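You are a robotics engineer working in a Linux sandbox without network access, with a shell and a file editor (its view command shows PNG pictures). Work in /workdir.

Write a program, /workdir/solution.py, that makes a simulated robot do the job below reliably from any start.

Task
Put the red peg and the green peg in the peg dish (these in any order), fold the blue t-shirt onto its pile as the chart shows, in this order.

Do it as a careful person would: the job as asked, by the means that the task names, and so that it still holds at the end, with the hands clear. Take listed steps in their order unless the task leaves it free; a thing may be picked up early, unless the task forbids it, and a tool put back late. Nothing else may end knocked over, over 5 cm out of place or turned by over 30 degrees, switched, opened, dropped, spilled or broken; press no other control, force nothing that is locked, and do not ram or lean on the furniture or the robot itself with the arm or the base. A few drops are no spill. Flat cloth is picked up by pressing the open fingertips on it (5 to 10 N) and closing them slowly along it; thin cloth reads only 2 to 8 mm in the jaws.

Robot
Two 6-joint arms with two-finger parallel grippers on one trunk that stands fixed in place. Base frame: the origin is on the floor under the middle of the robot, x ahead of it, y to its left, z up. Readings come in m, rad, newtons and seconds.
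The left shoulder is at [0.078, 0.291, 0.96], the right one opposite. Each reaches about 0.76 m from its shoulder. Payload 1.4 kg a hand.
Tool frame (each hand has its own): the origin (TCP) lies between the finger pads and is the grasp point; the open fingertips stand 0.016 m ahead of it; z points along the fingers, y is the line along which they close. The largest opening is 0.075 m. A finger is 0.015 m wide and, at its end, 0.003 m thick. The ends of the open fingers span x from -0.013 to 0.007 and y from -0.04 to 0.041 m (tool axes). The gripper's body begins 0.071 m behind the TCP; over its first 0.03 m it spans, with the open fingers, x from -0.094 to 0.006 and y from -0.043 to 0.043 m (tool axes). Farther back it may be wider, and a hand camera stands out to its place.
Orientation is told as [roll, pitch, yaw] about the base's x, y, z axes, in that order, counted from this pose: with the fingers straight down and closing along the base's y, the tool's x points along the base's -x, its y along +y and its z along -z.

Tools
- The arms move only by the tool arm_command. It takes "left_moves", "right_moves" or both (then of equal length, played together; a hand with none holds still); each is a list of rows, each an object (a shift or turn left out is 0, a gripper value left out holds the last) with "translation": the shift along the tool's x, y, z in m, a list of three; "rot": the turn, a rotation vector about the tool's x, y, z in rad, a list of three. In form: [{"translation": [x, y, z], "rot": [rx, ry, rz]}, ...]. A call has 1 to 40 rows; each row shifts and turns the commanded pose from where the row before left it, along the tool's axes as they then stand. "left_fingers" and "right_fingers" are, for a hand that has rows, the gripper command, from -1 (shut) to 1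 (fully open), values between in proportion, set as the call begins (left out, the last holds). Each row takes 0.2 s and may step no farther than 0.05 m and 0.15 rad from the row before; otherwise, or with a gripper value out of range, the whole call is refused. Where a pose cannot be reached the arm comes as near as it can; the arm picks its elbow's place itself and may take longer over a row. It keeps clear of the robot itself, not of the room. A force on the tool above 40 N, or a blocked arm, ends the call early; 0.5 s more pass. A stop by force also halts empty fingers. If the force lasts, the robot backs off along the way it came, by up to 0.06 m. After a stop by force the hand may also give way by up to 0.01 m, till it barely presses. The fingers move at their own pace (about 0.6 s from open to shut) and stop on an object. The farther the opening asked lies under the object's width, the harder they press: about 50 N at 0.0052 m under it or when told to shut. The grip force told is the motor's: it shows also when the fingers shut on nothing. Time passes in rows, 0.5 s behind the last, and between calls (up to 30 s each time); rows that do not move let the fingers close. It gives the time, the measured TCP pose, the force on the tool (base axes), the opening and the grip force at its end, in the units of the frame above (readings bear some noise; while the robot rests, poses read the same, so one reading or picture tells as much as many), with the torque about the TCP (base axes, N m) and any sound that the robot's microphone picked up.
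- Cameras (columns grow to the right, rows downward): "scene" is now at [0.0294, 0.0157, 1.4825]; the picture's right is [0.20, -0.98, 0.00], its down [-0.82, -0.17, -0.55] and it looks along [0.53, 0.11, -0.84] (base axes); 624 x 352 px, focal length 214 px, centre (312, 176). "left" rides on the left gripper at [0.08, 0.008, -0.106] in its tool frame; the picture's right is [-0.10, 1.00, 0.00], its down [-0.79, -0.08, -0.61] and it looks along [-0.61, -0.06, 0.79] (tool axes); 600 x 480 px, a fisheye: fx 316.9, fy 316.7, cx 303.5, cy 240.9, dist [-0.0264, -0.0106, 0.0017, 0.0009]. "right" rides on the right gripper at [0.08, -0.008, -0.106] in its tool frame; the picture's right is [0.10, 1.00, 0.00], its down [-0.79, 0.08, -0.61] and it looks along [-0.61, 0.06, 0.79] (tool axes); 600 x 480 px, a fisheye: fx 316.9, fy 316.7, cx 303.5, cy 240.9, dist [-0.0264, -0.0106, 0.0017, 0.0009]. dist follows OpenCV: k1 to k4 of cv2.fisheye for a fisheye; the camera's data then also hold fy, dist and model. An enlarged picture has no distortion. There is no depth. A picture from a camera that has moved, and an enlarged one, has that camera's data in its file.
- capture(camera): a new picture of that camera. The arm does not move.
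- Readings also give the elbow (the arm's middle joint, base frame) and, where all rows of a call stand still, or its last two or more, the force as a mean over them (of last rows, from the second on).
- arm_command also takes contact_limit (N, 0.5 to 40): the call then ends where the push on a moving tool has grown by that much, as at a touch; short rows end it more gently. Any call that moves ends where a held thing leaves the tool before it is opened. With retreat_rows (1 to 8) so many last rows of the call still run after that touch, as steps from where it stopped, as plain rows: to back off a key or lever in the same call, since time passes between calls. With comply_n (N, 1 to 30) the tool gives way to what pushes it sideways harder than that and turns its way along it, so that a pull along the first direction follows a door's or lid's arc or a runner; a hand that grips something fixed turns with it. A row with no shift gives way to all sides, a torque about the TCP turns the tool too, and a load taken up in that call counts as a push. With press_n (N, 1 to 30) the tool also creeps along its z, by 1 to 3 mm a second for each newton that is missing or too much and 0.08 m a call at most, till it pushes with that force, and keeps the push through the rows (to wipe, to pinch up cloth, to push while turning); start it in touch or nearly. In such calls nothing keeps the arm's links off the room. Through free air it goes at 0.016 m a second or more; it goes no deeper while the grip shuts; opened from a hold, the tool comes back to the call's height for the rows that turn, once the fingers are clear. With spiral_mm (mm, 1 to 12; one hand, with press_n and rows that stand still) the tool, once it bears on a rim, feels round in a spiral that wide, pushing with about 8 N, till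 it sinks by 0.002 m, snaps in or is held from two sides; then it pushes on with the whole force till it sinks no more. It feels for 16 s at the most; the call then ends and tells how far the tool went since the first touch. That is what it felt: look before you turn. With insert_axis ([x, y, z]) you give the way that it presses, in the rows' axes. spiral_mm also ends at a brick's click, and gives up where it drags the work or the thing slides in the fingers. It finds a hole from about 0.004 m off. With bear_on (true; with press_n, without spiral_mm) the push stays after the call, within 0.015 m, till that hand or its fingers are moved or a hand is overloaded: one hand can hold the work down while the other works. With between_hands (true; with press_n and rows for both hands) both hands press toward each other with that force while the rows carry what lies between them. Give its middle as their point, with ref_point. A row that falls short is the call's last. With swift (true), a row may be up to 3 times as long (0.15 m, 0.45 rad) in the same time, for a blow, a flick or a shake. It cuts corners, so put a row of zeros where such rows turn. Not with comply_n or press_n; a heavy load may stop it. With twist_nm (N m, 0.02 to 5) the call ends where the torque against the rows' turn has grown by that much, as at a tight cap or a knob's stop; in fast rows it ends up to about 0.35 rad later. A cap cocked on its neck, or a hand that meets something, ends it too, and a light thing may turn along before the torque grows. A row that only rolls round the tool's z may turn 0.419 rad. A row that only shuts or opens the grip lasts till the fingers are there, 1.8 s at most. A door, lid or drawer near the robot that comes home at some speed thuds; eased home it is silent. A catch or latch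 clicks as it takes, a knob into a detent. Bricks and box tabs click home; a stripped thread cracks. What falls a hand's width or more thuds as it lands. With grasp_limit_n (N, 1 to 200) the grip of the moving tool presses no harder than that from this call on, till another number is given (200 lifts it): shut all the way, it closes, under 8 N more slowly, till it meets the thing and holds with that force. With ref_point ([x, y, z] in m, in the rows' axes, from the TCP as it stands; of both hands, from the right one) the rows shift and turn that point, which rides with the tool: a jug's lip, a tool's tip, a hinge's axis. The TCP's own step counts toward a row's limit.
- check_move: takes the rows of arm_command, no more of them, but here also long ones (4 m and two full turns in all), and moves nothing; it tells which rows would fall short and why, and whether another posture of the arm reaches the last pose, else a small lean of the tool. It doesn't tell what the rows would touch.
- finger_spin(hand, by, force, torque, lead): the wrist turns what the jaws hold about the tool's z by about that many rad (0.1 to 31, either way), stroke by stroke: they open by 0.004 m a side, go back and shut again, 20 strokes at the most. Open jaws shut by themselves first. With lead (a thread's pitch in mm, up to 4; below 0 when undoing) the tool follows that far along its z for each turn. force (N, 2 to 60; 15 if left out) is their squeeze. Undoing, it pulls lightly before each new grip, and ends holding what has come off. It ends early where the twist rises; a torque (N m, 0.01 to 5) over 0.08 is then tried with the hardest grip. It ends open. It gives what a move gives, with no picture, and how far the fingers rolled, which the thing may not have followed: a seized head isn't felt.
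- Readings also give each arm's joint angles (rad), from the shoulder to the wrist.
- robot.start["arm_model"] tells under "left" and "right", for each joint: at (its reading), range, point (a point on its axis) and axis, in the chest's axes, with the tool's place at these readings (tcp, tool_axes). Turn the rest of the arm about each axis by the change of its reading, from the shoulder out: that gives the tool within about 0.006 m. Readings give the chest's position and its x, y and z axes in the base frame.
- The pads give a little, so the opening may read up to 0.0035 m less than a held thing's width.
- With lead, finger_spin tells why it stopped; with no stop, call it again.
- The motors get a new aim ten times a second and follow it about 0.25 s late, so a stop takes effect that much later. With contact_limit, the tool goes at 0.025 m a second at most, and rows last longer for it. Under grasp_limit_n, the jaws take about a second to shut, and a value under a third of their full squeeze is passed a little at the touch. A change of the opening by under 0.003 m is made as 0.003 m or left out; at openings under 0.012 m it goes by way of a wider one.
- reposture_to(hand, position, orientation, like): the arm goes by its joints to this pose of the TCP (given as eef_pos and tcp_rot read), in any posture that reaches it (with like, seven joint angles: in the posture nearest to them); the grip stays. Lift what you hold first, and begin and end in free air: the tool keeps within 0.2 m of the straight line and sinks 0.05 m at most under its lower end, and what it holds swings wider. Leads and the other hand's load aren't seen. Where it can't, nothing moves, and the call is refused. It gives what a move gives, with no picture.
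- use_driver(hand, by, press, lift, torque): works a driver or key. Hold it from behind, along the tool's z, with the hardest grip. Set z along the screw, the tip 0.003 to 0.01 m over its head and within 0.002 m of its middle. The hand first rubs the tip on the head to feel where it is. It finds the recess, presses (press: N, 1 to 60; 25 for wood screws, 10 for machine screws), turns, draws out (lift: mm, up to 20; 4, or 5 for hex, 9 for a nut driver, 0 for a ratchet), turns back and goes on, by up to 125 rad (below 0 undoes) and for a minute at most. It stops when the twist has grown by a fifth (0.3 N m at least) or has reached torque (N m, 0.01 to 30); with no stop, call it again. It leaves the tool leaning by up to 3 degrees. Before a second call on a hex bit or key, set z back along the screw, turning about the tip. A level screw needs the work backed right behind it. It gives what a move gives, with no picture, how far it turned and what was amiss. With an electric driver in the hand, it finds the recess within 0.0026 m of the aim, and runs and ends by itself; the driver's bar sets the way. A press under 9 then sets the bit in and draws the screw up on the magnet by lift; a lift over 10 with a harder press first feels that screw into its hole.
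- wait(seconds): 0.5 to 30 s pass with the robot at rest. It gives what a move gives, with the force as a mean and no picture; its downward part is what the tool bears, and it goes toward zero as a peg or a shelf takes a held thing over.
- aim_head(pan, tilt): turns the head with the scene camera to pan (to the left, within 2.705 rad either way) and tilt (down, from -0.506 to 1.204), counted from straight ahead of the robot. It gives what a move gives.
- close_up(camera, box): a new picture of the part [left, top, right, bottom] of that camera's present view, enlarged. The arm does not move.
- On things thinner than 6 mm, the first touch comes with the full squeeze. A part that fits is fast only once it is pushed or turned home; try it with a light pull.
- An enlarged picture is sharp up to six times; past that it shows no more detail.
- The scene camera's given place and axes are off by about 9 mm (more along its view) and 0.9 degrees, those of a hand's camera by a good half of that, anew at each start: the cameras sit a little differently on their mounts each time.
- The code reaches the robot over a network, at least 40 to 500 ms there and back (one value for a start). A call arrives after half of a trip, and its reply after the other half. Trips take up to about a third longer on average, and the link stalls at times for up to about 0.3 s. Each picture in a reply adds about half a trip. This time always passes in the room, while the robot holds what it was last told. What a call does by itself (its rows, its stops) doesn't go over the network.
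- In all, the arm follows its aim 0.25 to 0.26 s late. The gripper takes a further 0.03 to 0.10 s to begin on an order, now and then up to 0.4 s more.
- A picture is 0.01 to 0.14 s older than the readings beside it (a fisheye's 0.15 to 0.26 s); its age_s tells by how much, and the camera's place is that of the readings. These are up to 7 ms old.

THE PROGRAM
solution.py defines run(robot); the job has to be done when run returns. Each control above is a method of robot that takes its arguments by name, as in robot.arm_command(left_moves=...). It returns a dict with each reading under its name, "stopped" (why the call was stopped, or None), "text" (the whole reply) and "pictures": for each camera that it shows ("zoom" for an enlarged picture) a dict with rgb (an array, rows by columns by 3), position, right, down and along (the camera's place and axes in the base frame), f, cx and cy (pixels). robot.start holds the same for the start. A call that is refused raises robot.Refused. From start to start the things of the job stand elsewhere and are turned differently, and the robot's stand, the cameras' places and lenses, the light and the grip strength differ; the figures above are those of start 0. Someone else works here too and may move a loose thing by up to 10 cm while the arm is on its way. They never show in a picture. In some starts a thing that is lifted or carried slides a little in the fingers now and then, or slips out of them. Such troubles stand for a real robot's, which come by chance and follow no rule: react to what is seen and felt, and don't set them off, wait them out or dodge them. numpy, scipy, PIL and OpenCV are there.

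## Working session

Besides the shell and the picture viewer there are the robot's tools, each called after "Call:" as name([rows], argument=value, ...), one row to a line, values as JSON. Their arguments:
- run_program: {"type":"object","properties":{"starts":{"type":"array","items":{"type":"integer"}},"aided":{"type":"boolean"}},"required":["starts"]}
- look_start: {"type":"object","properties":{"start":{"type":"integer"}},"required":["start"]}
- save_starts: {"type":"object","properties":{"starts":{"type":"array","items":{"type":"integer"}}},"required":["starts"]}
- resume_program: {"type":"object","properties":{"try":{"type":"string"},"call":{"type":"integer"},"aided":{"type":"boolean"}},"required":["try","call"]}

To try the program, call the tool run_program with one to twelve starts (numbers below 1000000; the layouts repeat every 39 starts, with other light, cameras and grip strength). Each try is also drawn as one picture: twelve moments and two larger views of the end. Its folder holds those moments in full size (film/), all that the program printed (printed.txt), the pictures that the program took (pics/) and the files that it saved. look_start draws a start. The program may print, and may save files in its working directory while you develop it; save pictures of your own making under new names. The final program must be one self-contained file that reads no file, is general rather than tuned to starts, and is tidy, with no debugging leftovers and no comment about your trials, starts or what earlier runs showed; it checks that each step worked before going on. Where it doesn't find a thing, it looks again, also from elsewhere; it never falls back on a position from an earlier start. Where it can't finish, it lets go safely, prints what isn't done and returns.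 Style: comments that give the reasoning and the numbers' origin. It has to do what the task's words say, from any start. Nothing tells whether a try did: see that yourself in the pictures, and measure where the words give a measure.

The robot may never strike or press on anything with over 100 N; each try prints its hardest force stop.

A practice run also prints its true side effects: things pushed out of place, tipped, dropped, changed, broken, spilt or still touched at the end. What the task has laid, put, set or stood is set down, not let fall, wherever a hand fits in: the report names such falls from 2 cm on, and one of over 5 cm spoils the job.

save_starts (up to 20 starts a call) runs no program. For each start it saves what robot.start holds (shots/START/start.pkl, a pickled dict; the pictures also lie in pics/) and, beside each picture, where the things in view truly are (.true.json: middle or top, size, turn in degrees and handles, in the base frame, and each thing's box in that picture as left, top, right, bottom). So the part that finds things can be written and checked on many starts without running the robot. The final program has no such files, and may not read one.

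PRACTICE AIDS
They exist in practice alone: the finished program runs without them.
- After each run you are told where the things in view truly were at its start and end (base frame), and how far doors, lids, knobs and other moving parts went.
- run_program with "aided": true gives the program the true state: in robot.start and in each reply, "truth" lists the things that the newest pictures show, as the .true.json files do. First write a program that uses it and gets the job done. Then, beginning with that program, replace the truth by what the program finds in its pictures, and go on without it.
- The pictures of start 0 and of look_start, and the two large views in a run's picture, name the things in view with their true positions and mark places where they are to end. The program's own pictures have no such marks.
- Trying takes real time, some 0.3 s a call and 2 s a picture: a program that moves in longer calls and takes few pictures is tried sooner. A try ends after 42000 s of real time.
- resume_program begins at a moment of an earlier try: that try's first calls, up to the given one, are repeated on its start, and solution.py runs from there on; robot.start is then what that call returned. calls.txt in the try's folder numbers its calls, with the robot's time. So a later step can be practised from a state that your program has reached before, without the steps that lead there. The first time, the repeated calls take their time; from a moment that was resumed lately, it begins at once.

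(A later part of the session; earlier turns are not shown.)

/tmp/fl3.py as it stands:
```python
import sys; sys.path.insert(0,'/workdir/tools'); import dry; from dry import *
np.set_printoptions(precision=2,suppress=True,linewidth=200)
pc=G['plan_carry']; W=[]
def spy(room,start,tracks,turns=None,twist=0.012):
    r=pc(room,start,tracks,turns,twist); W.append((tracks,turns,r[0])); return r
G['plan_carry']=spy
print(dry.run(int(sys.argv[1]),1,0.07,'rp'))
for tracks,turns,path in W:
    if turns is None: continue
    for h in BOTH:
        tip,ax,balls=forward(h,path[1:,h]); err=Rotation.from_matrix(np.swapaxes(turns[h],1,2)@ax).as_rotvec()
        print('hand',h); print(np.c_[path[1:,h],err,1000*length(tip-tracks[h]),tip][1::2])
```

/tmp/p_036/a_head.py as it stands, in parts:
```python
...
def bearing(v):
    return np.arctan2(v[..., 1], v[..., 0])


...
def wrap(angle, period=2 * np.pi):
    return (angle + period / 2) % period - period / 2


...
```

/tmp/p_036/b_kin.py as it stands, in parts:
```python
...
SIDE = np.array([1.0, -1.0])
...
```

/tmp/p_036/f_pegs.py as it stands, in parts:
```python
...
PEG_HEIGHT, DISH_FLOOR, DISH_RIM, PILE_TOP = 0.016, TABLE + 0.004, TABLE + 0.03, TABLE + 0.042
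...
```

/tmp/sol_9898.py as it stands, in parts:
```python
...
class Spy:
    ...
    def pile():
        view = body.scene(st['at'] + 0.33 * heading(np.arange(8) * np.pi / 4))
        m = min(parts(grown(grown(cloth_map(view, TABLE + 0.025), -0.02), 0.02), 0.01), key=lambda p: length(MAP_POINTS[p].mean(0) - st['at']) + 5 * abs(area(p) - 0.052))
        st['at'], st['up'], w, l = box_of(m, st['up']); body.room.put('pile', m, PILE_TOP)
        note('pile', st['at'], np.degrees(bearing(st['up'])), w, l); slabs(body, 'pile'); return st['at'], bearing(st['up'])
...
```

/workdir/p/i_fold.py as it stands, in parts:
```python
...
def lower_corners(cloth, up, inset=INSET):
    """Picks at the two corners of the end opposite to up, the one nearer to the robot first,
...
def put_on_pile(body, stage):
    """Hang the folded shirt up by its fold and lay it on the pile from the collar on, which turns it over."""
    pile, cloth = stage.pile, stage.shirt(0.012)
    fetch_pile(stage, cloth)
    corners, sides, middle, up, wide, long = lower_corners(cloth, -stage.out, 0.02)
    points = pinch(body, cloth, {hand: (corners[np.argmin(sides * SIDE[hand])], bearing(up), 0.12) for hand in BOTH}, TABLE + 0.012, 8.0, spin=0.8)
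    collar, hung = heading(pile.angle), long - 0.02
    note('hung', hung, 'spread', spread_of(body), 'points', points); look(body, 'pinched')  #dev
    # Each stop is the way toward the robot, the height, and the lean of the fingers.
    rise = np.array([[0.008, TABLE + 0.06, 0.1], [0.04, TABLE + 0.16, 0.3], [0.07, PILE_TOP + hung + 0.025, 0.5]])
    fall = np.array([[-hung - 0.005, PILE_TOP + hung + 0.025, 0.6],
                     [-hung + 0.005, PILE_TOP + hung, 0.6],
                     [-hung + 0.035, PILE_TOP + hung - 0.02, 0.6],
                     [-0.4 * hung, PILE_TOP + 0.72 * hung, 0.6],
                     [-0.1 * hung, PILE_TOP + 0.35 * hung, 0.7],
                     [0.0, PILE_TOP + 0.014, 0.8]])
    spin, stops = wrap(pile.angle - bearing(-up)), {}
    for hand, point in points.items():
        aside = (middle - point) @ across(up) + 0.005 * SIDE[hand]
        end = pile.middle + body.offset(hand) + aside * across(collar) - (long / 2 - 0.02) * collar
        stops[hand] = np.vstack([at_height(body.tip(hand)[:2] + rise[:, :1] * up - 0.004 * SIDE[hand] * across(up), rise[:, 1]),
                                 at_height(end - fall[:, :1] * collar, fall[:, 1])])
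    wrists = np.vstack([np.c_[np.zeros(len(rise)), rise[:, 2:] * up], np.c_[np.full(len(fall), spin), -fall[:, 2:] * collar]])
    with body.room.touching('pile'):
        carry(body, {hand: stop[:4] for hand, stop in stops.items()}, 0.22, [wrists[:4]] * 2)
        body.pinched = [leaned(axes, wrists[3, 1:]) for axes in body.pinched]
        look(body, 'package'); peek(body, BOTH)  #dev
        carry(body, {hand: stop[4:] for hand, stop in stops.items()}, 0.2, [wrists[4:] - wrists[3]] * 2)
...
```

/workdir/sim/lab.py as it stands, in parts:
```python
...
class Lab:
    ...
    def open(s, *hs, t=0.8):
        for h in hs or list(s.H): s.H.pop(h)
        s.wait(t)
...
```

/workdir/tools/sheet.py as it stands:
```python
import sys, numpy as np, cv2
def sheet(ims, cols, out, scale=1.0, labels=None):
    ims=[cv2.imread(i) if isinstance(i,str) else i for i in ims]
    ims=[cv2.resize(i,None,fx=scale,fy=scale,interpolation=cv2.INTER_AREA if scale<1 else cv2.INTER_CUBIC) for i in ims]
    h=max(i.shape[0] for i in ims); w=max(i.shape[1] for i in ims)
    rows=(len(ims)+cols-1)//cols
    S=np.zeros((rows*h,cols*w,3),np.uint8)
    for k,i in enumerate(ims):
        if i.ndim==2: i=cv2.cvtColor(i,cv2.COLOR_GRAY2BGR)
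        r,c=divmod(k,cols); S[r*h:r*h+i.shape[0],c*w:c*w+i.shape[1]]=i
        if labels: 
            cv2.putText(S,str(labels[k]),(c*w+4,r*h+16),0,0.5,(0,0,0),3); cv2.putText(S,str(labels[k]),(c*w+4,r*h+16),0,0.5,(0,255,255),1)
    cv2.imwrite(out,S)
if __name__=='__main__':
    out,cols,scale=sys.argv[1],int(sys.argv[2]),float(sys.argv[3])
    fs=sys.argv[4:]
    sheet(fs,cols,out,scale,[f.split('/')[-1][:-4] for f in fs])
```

View /workdir/view/a.png

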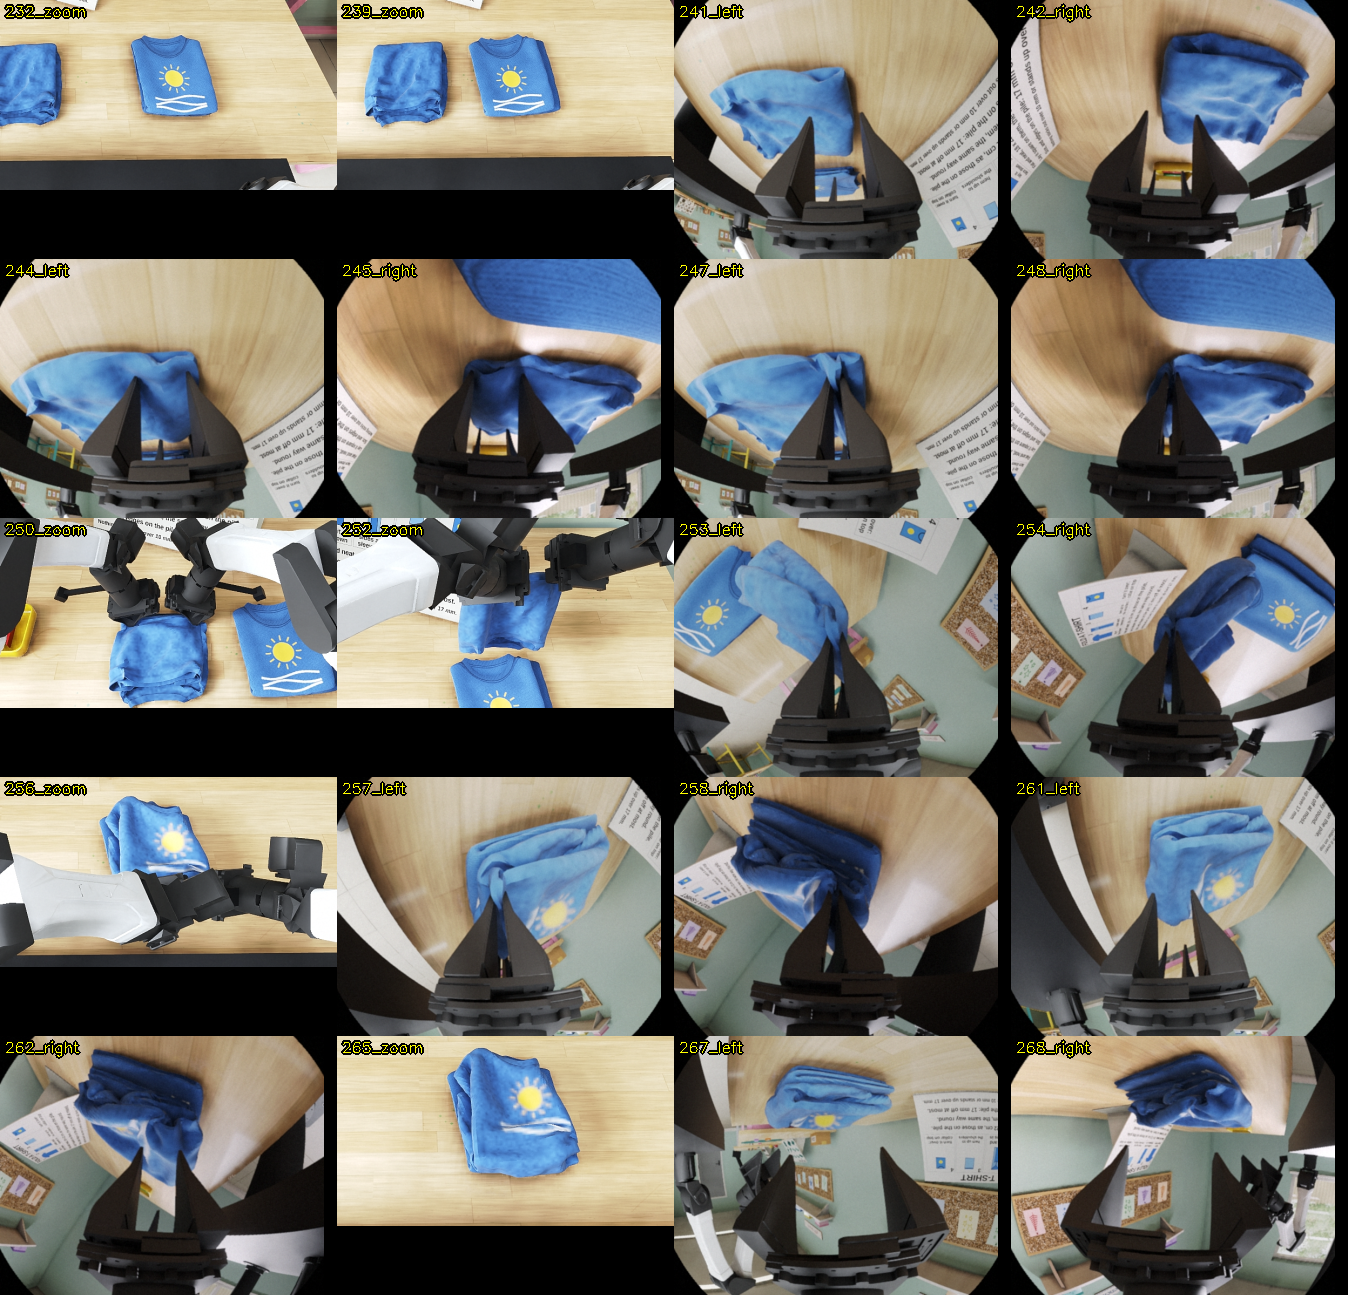

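```bash
cd /workdir; P=runs/037_start64/pics; python - <<'E'
import cv2,numpy as np
P='/workdir/runs/037_start64/pics/'
def c(n,x0,y0,x1,y1,w=660,h=440):
    return cv2.resize(cv2.imread(P+n)[y0:y1,x0:x1],(w,h),interpolation=cv2.INTER_CUBIC)
cv2.imwrite('/workdir/view/a.png',np.vstack([np.hstack([c('265_zoom.png',120,0,510,260),c('252_zoom.png',150,90,480,310)]),np.hstack([c('253_left.png',50,0,410,240),c('254_right.png',200,20,560,260)]),np.hstack([c('267_left.png',130,30,460,250),c('268_right.png',150,10,480,230)])]))
E
```

```text
(no output)
```

View /workdir/view/a.png

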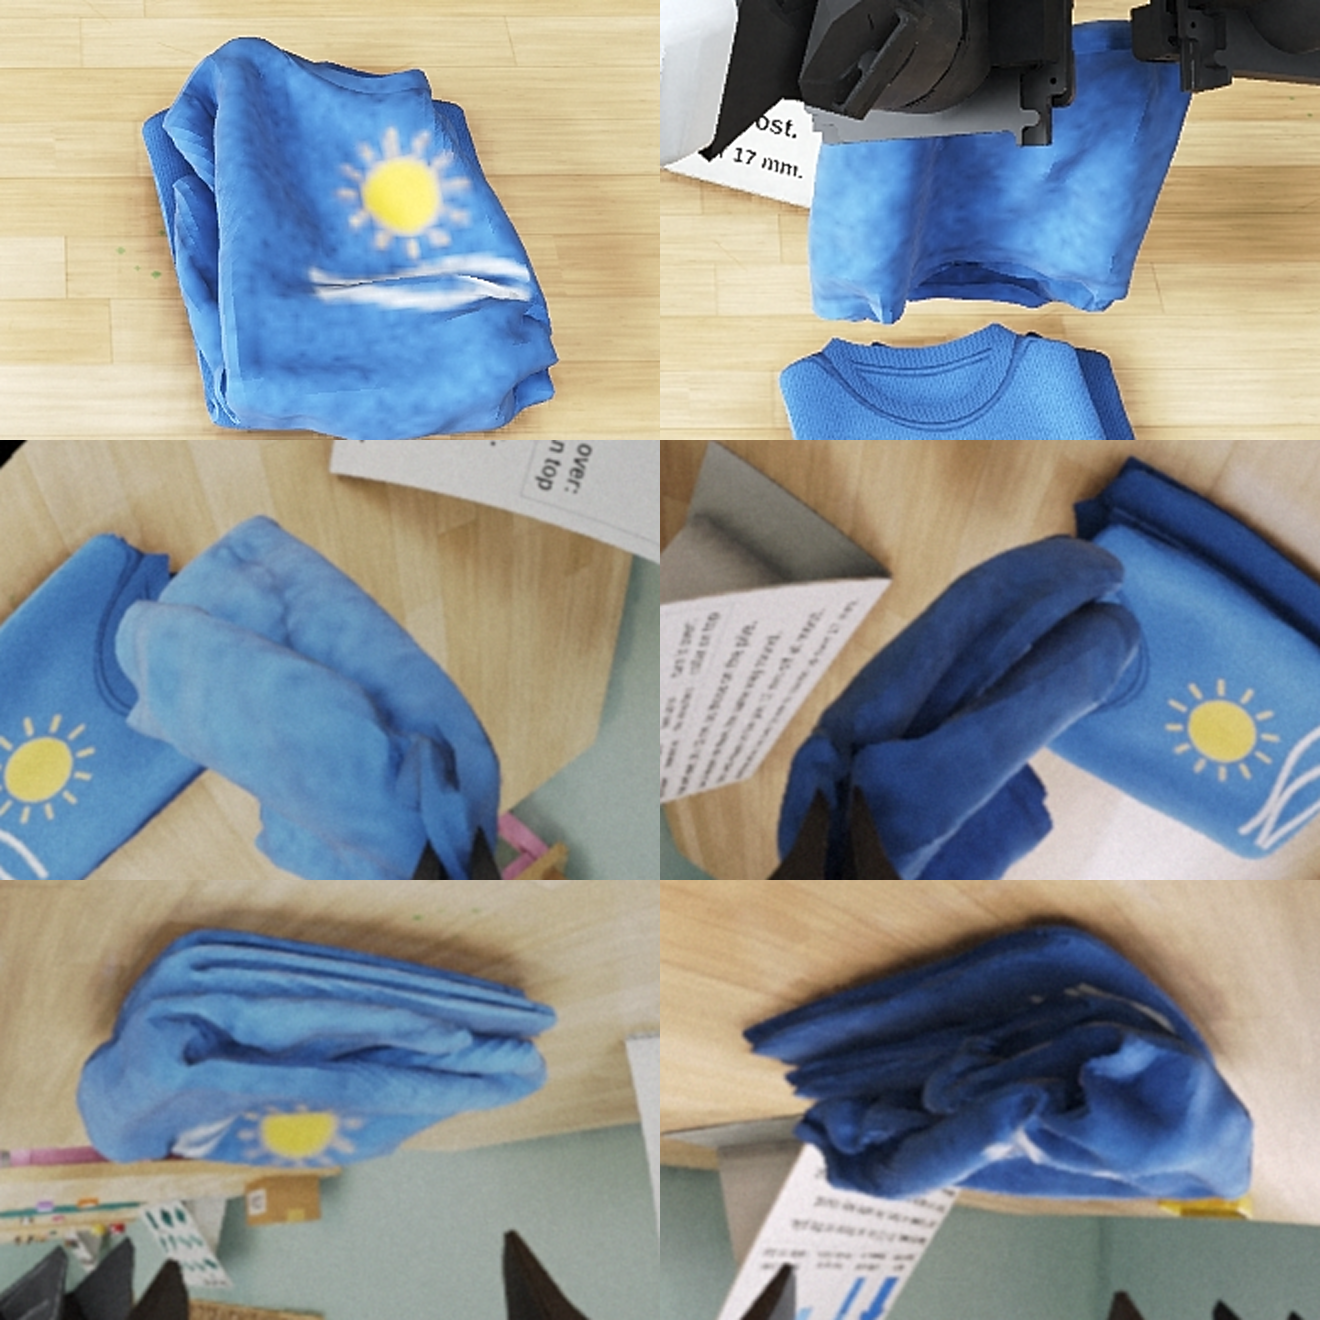

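```bash
cd /workdir; PYTHONPATH=/tmp python - <<'E'
from sub import sub
s=open('p/i_fold.py').read()
a=s.index('    fall = np.array([[-hung - 0.005'); b=s.index('    spin, stops = wrap(pile.angle - bearing(-up))')
s=s[:a]+'''    fall = np.array([[-0.245, PILE_TOP + hung + 0.04, 0.6],
                     [-0.245, PILE_TOP + hung - 0.025, 0.6],
                     [-0.19, PILE_TOP + hung - 0.055, 0.6],
                     [-0.125, PILE_TOP + 0.1, 0.7],
                     [-0.075, PILE_TOP + 0.05, 0.8],
                     [-0.035, PILE_TOP + 0.02, 0.8],
                     [0.0, PILE_TOP + 0.012, 0.8]])
'''+s[b:]
s=s.replace("lower_corners(cloth, -stage.out, 0.02)","lower_corners(cloth, -stage.out, 0.015)")
s=s.replace("(corners[np.argmin(sides * SIDE[hand])], bearing(up), 0.12)","(corners[np.argmin(sides * SIDE[hand])] - 0.012 * up, bearing(up), 0.12)")
s=s.replace("[0.07, PILE_TOP + hung + 0.025, 0.5]","[0.07, PILE_TOP + hung + 0.04, 0.5]")
s=s.replace("- (long / 2 - 0.02) * collar","- (long / 2 - 0.027) * collar")
open('p/i_fold.py','w').write(s)
E
python tools/dry.py rp "(0.07,)" 25 7| cut -c1-330; python /tmp/fl3.py 25 | tail -26; ./build.sh
```

```text
25 x 0.38 y -0.01 a -0.0 hem 0 skew 0.07: . . . . gap  min 302 [] | [[0.39, 0.11], 0.1] | . . . . . . gap 28 min 28 [(0, np.float64(0.22)), (179, np.float64(0.37))] | [[0.4, -0.16, 7.0, 0.01]]
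25 x 0.38 y -0.01 a -0.0 hem 1 skew -0.07: . . . . gap  min 328 [] | [[0.39, 0.11], 0.03] | . . . . . . gap 28 min 28 [(0, np.float64(0.22)), (179, np.float64(0.37))] | [[0.4, -0.16, 7.0, 0.01]]
7 x 0.44 y 0.00 a -0.0 hem 0 skew 0.07: . . . . gap  min 301 [] | [[0.39, 0.11], 0.1] | . . . . . . gap 28 min 28 [(-1, np.float64(0.23)), (179, np.float64(0.37))] | [[0.45, -0.12, 11.19, 0.02]]
7 x 0.44 y 0.00 a -0.0 hem 1 skew -0.07: . . . . gap  min 383 [] | [[0.39, 0.11], 0.05] | . . . . . . gap 28 min 28 [(-1, np.float64(0.23)), (179, np.float64(0.37))] | [[0.45, -0.12, 11.19, 0.02]]
hand 0
[[ 0.75  0.89  0.65  0.93  1.8  -0.88 -0.04 -0.1   0.02  1.05  0.55 -0.05  0.99]
 [ 0.76  0.96  0.63  0.93  1.83 -0.84 -0.01 -0.05  0.    0.88  0.55 -0.05  0.95]
 [ 0.8   0.88  0.82  0.86  1.87 -0.79 -0.   -0.02 -0.    0.79  0.52 -0.06  0.94]
 [ 0.85  0.79  1.05  0.74  1.9  -0.75 -0.01 -0.01 -0.    0.77  0.5  -0.06  0.92]
 [ 0.92  0.71  1.28  0.59  1.98 -0.71  0.   -0.   -0.    0.72  0.46 -0.07  0.9 ]
 [ 0.99  0.66  1.48  0.43  2.05 -0.66  0.   -0.   -0.    0.71  0.43 -0.07  0.88]
 [ 1.05  0.65  1.62  0.28  2.12 -0.63  0.   -0.01 -0.01  0.71  0.41 -0.07  0.86]
 [ 1.12  0.67  1.73  0.16  2.19 -0.6   0.01 -0.01 -0.01  0.71  0.38 -0.08  0.83]
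 [ 1.16  0.68  1.77  0.13  2.19 -0.55  0.02 -0.02 -0.02  0.85  0.36 -0.08  0.82]
 [ 1.19  0.69  1.79  0.14  2.18 -0.49  0.06 -0.02 -0.03  1.33  0.34 -0.08  0.8 ]
 [ 1.21  0.68  1.78  0.2   2.13 -0.43  0.12 -0.03 -0.06  1.81  0.33 -0.08  0.8 ]
 [ 1.22  0.67  1.78  0.25  2.07 -0.36  0.19 -0.03 -0.1   3.44  0.31 -0.08  0.8 ]]
hand 1
[[ 0.06  0.38  1.44  0.73  1.12 -1.62  0.01 -0.04  0.    0.48  0.57 -0.23  0.99]
 [ 0.05  0.39  1.56  0.6   1.1  -1.64  0.01 -0.06 -0.01  0.81  0.57 -0.23  0.96]
 [ 0.05  0.31  1.74  0.53  1.09 -1.65  0.   -0.06 -0.01  0.77  0.54 -0.23  0.94]
 [ 0.04  0.22  1.92  0.43  1.08 -1.65  0.01 -0.06 -0.01  0.78  0.52 -0.24  0.93]
 [ 0.03  0.11  2.16  0.26  1.07 -1.66 -0.   -0.07 -0.    0.77  0.48 -0.24  0.9 ]
 [ 0.01  0.02  2.39  0.08  1.06 -1.67 -0.   -0.07 -0.    0.71  0.45 -0.24  0.88]
 [-0.   -0.    2.59 -0.14  1.04 -1.68 -0.   -0.07 -0.01  0.74  0.43 -0.25  0.86]
 [-0.02  0.02  2.76 -0.36  1.03 -1.69 -0.01 -0.07 -0.    0.82  0.4  -0.25  0.83]
 [-0.03  0.04  2.86 -0.5   1.02 -1.71 -0.   -0.07 -0.01  0.74  0.38 -0.25  0.82]
 [-0.04  0.06  2.93 -0.56  1.03 -1.73 -0.03 -0.06 -0.01  0.77  0.36 -0.25  0.8 ]
 [-0.04  0.02  2.99 -0.56  1.04 -1.72 -0.04 -0.05  0.    0.96  0.35 -0.26  0.8 ]
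 [-0.03 -0.06  2.99 -0.42  1.07 -1.69 -0.1  -0.04  0.05  2.78  0.33 -0.26  0.79]]
```

Call:
resume_program(try="032_start64", call=176, aided=true)

```text
start 64: the program ran to its end; ended at 364 s after 51 calls; force stops 0; side effects: gw tee pile was pushed out of place; picture: runs/038_start64/film.png
truly, at the start (base frame, m): peg middle [0.303, 0.389, 0.748], turned -30.0 degrees; peg dish top [0.43, 0.43, 0.744], turned -90.0 degrees; peg middle [0.252, -0.04, 0.748], turned 113.0 degrees; blue t-shirt middle [0.444, 0.131, 0.766], its own corners (two of the hem, then the upper outer ends) [[0.461, 0.121, 0.741], [0.437, 0.184, 0.741], [0.422, 0.223, 0.745], [0.497, 0.047, 0.741]], the middle of its top edge [0.464, 0.244, 0.741], 24% lying open; peg dish middle [0.43, 0.43, 0.755], turned -90.0 degrees; folded blue t-shirt middle [0.479, -0.333, 0.771], turned -83.0 degrees
truly, at the end (base frame, m): peg middle [0.428, 0.412, 0.752], turned 0.0 degrees; peg dish top [0.43, 0.431, 0.744], turned -90.0 degrees; peg middle [0.421, 0.452, 0.752], turned -179.0 degrees; blue t-shirt middle [0.388, -0.184, 0.795], its own corners (two of the hem, then the upper outer ends) [[0.453, -0.074, 0.782], [0.464, -0.241, 0.787], [0.461, -0.158, 0.788], [0.437, -0.219, 0.795]], the middle of its top edge [0.504, -0.164, 0.781], 31% lying open; peg dish middle [0.43, 0.431, 0.755], turned -90.0 degrees
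```

```bash
cd /workdir; R=$(ls -d runs/038*); sed -n '/# box/,$p' $R/log.txt | grep "reads\|hung\|TRU\|ends\|!!\|shift\|pile was" | cut -c1-330; P=$R/pics; python tools/sheet.py view/a.png 4 0.54 $(ls $P/*.png | tail -n 16)
```

```text
   # shift [-0.016 -0.024] misfit 0.038
   # shift [-0.018 -0.01 ] misfit 0.0281
   # reads 0.0059 0.0032
   # hung 0.2008 spread 0.1439 points {np.int64(0): array([0.469, 0.173]), np.int64(1): array([0.478, 0.015])}
   # TRUE pinched {'own_corners': [[0.284, 0.163, 0.76], [0.302, 0.026, 0.754], [0.348, 0.127, 0.746], [0.39, 0.038, 0.756]], 'neck': [0.276, 0.084, 0.742], 'lies_open': 0.26, 'top_z': 0.787, 'size': None, 'centre': [0.386, 0.081, 0.752], 'yaw': None} tips [0.453 0.149 0.749] [0.46  0.005 0.745]
   # TRUE package {'own_corners': [[0.513, -0.071, 0.847], [0.519, -0.228, 0.852], [0.54, -0.133, 0.866], [0.532, -0.197, 0.898]], 'neck': [0.561, -0.146, 0.82], 'lies_open': 0.1, 'top_z': 1.041, 'size': None, 'centre': [0.533, -0.162, 0.937], 'yaw': None} tips [ 0.524 -0.095  1.026] [ 0.549 -0.243  1.017]
   # TRUE package {'own_corners': [[0.453, -0.074, 0.783], [0.464, -0.241, 0.787], [0.461, -0.158, 0.788], [0.436, -0.218, 0.795]], 'neck': [0.501, -0.16, 0.781], 'lies_open': 0.29, 'top_z': 0.822, 'size': None, 'centre': [0.387, -0.183, 0.795], 'yaw': None} tips [ 0.298 -0.129  0.809] [ 0.317 -0.273  0.797]
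   # ends [ 0.294 -0.121  0.794] [ 0.314 -0.28   0.794]
   # TRUE ON PILE {'own_corners': [[0.453, -0.074, 0.782], [0.464, -0.241, 0.787], [0.461, -0.158, 0.788], [0.437, -0.219, 0.795]], 'neck': [0.504, -0.164, 0.781], 'lies_open': 0.31, 'top_z': 0.823, 'size': None, 'centre': [0.388, -0.184, 0.795], 'yaw': None} tips [0.162 0.474 1.025] [ 0.16  -0.471  1.021]
   # pile was [ 0.395 -0.177] 7.2269
   # TRUE [('peg di', [0.43, 0.431, 0.755], -90.0)]
   # TRUTH {'name': 'blue t-shirt', 'centre': [0.388, -0.184, 0.795], 'corners': [[0.487, -0.088, 0.802], [0.291, -0.108, 0.794], [0.301, -0.278, 0.802], [0.488, -0.281, 0.798]], 'top_z': 0.823, 'own_corners': [[0.453, -0.074, 0.782], [0.464, -0.241, 0.787], [0.461, -0.158, 0.788], [0.437, -0.219, 0.795]], 'lies_open': 0.31, 'ne
```

View /workdir/view/a.png

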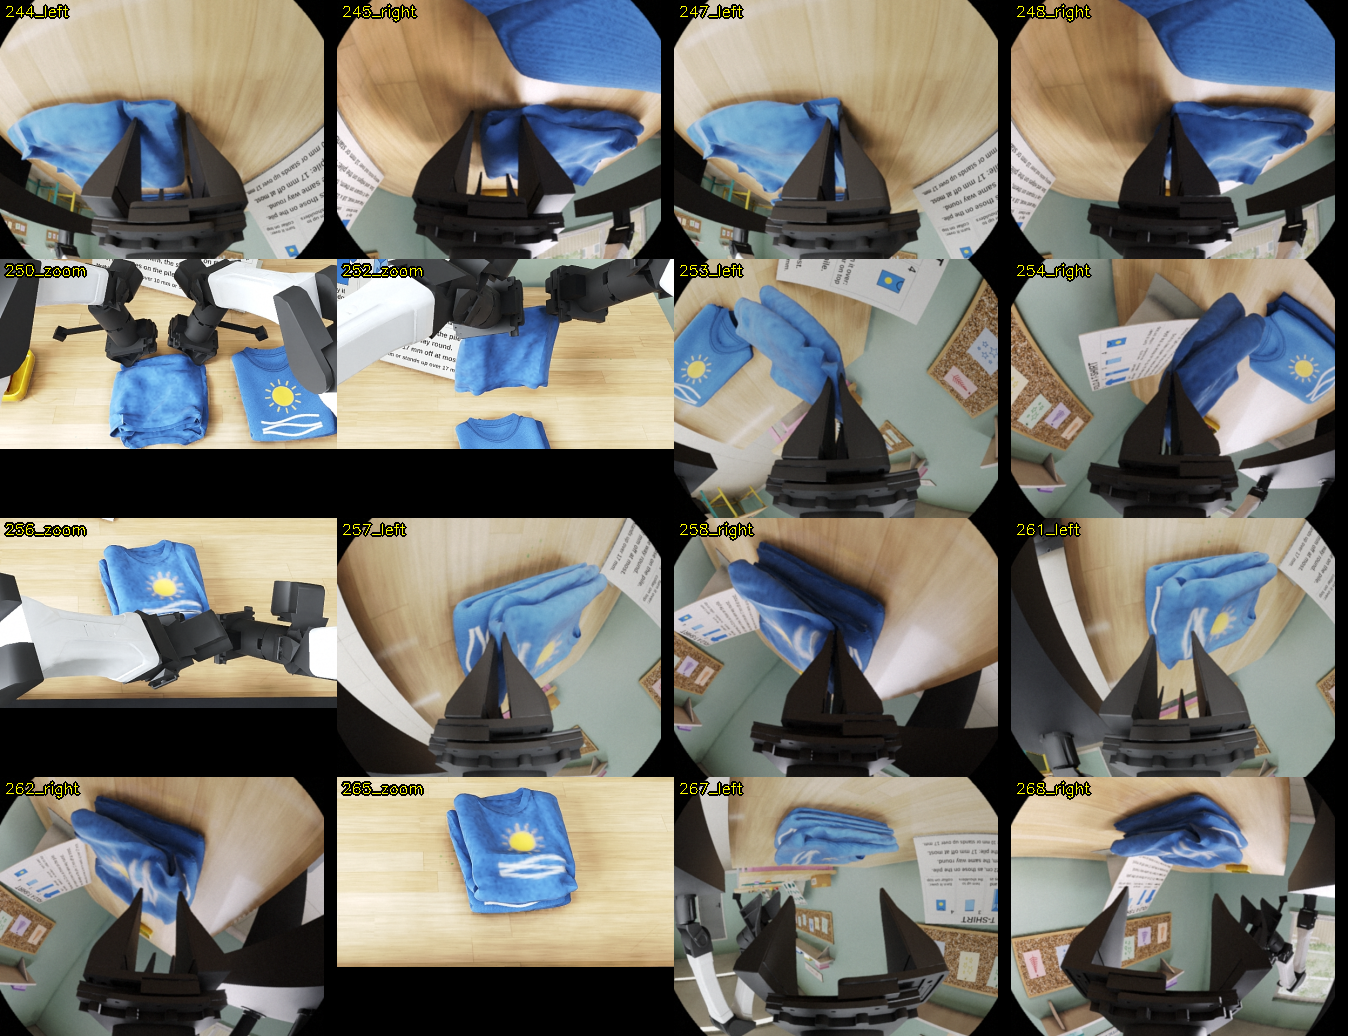

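```bash
cd /workdir; cp -r p /tmp/p_038; python - <<'E'
import cv2,numpy as np
P='/workdir/runs/038_start64/pics/'
def c(n,x0,y0,x1,y1,w=660,h=440):
    return cv2.resize(cv2.imread(P+n)[y0:y1,x0:x1],(w,h),interpolation=cv2.INTER_CUBIC)
cv2.imwrite('/workdir/view/a.png',np.vstack([np.hstack([c('265_zoom.png',120,0,525,270),c('252_zoom.png',150,60,480,280)]),np.hstack([c('267_left.png',130,30,460,250),c('268_right.png',150,10,480,230)])]))
E
grep TRUTH runs/038_start64/log.txt
```

```text
   # TRUTH {'name': 'blue t-shirt', 'centre': [0.388, -0.184, 0.795], 'corners': [[0.487, -0.088, 0.802], [0.291, -0.108, 0.794], [0.301, -0.278, 0.802], [0.488, -0.281, 0.798]], 'top_z': 0.823, 'own_corners': [[0.453, -0.074, 0.782], [0.464, -0.241, 0.787], [0.461, -0.158, 0.788], [0.437, -0.219, 0.795]], 'lies_open': 0.31, 'neck': [0.504, -0.164, 0.781]}
```

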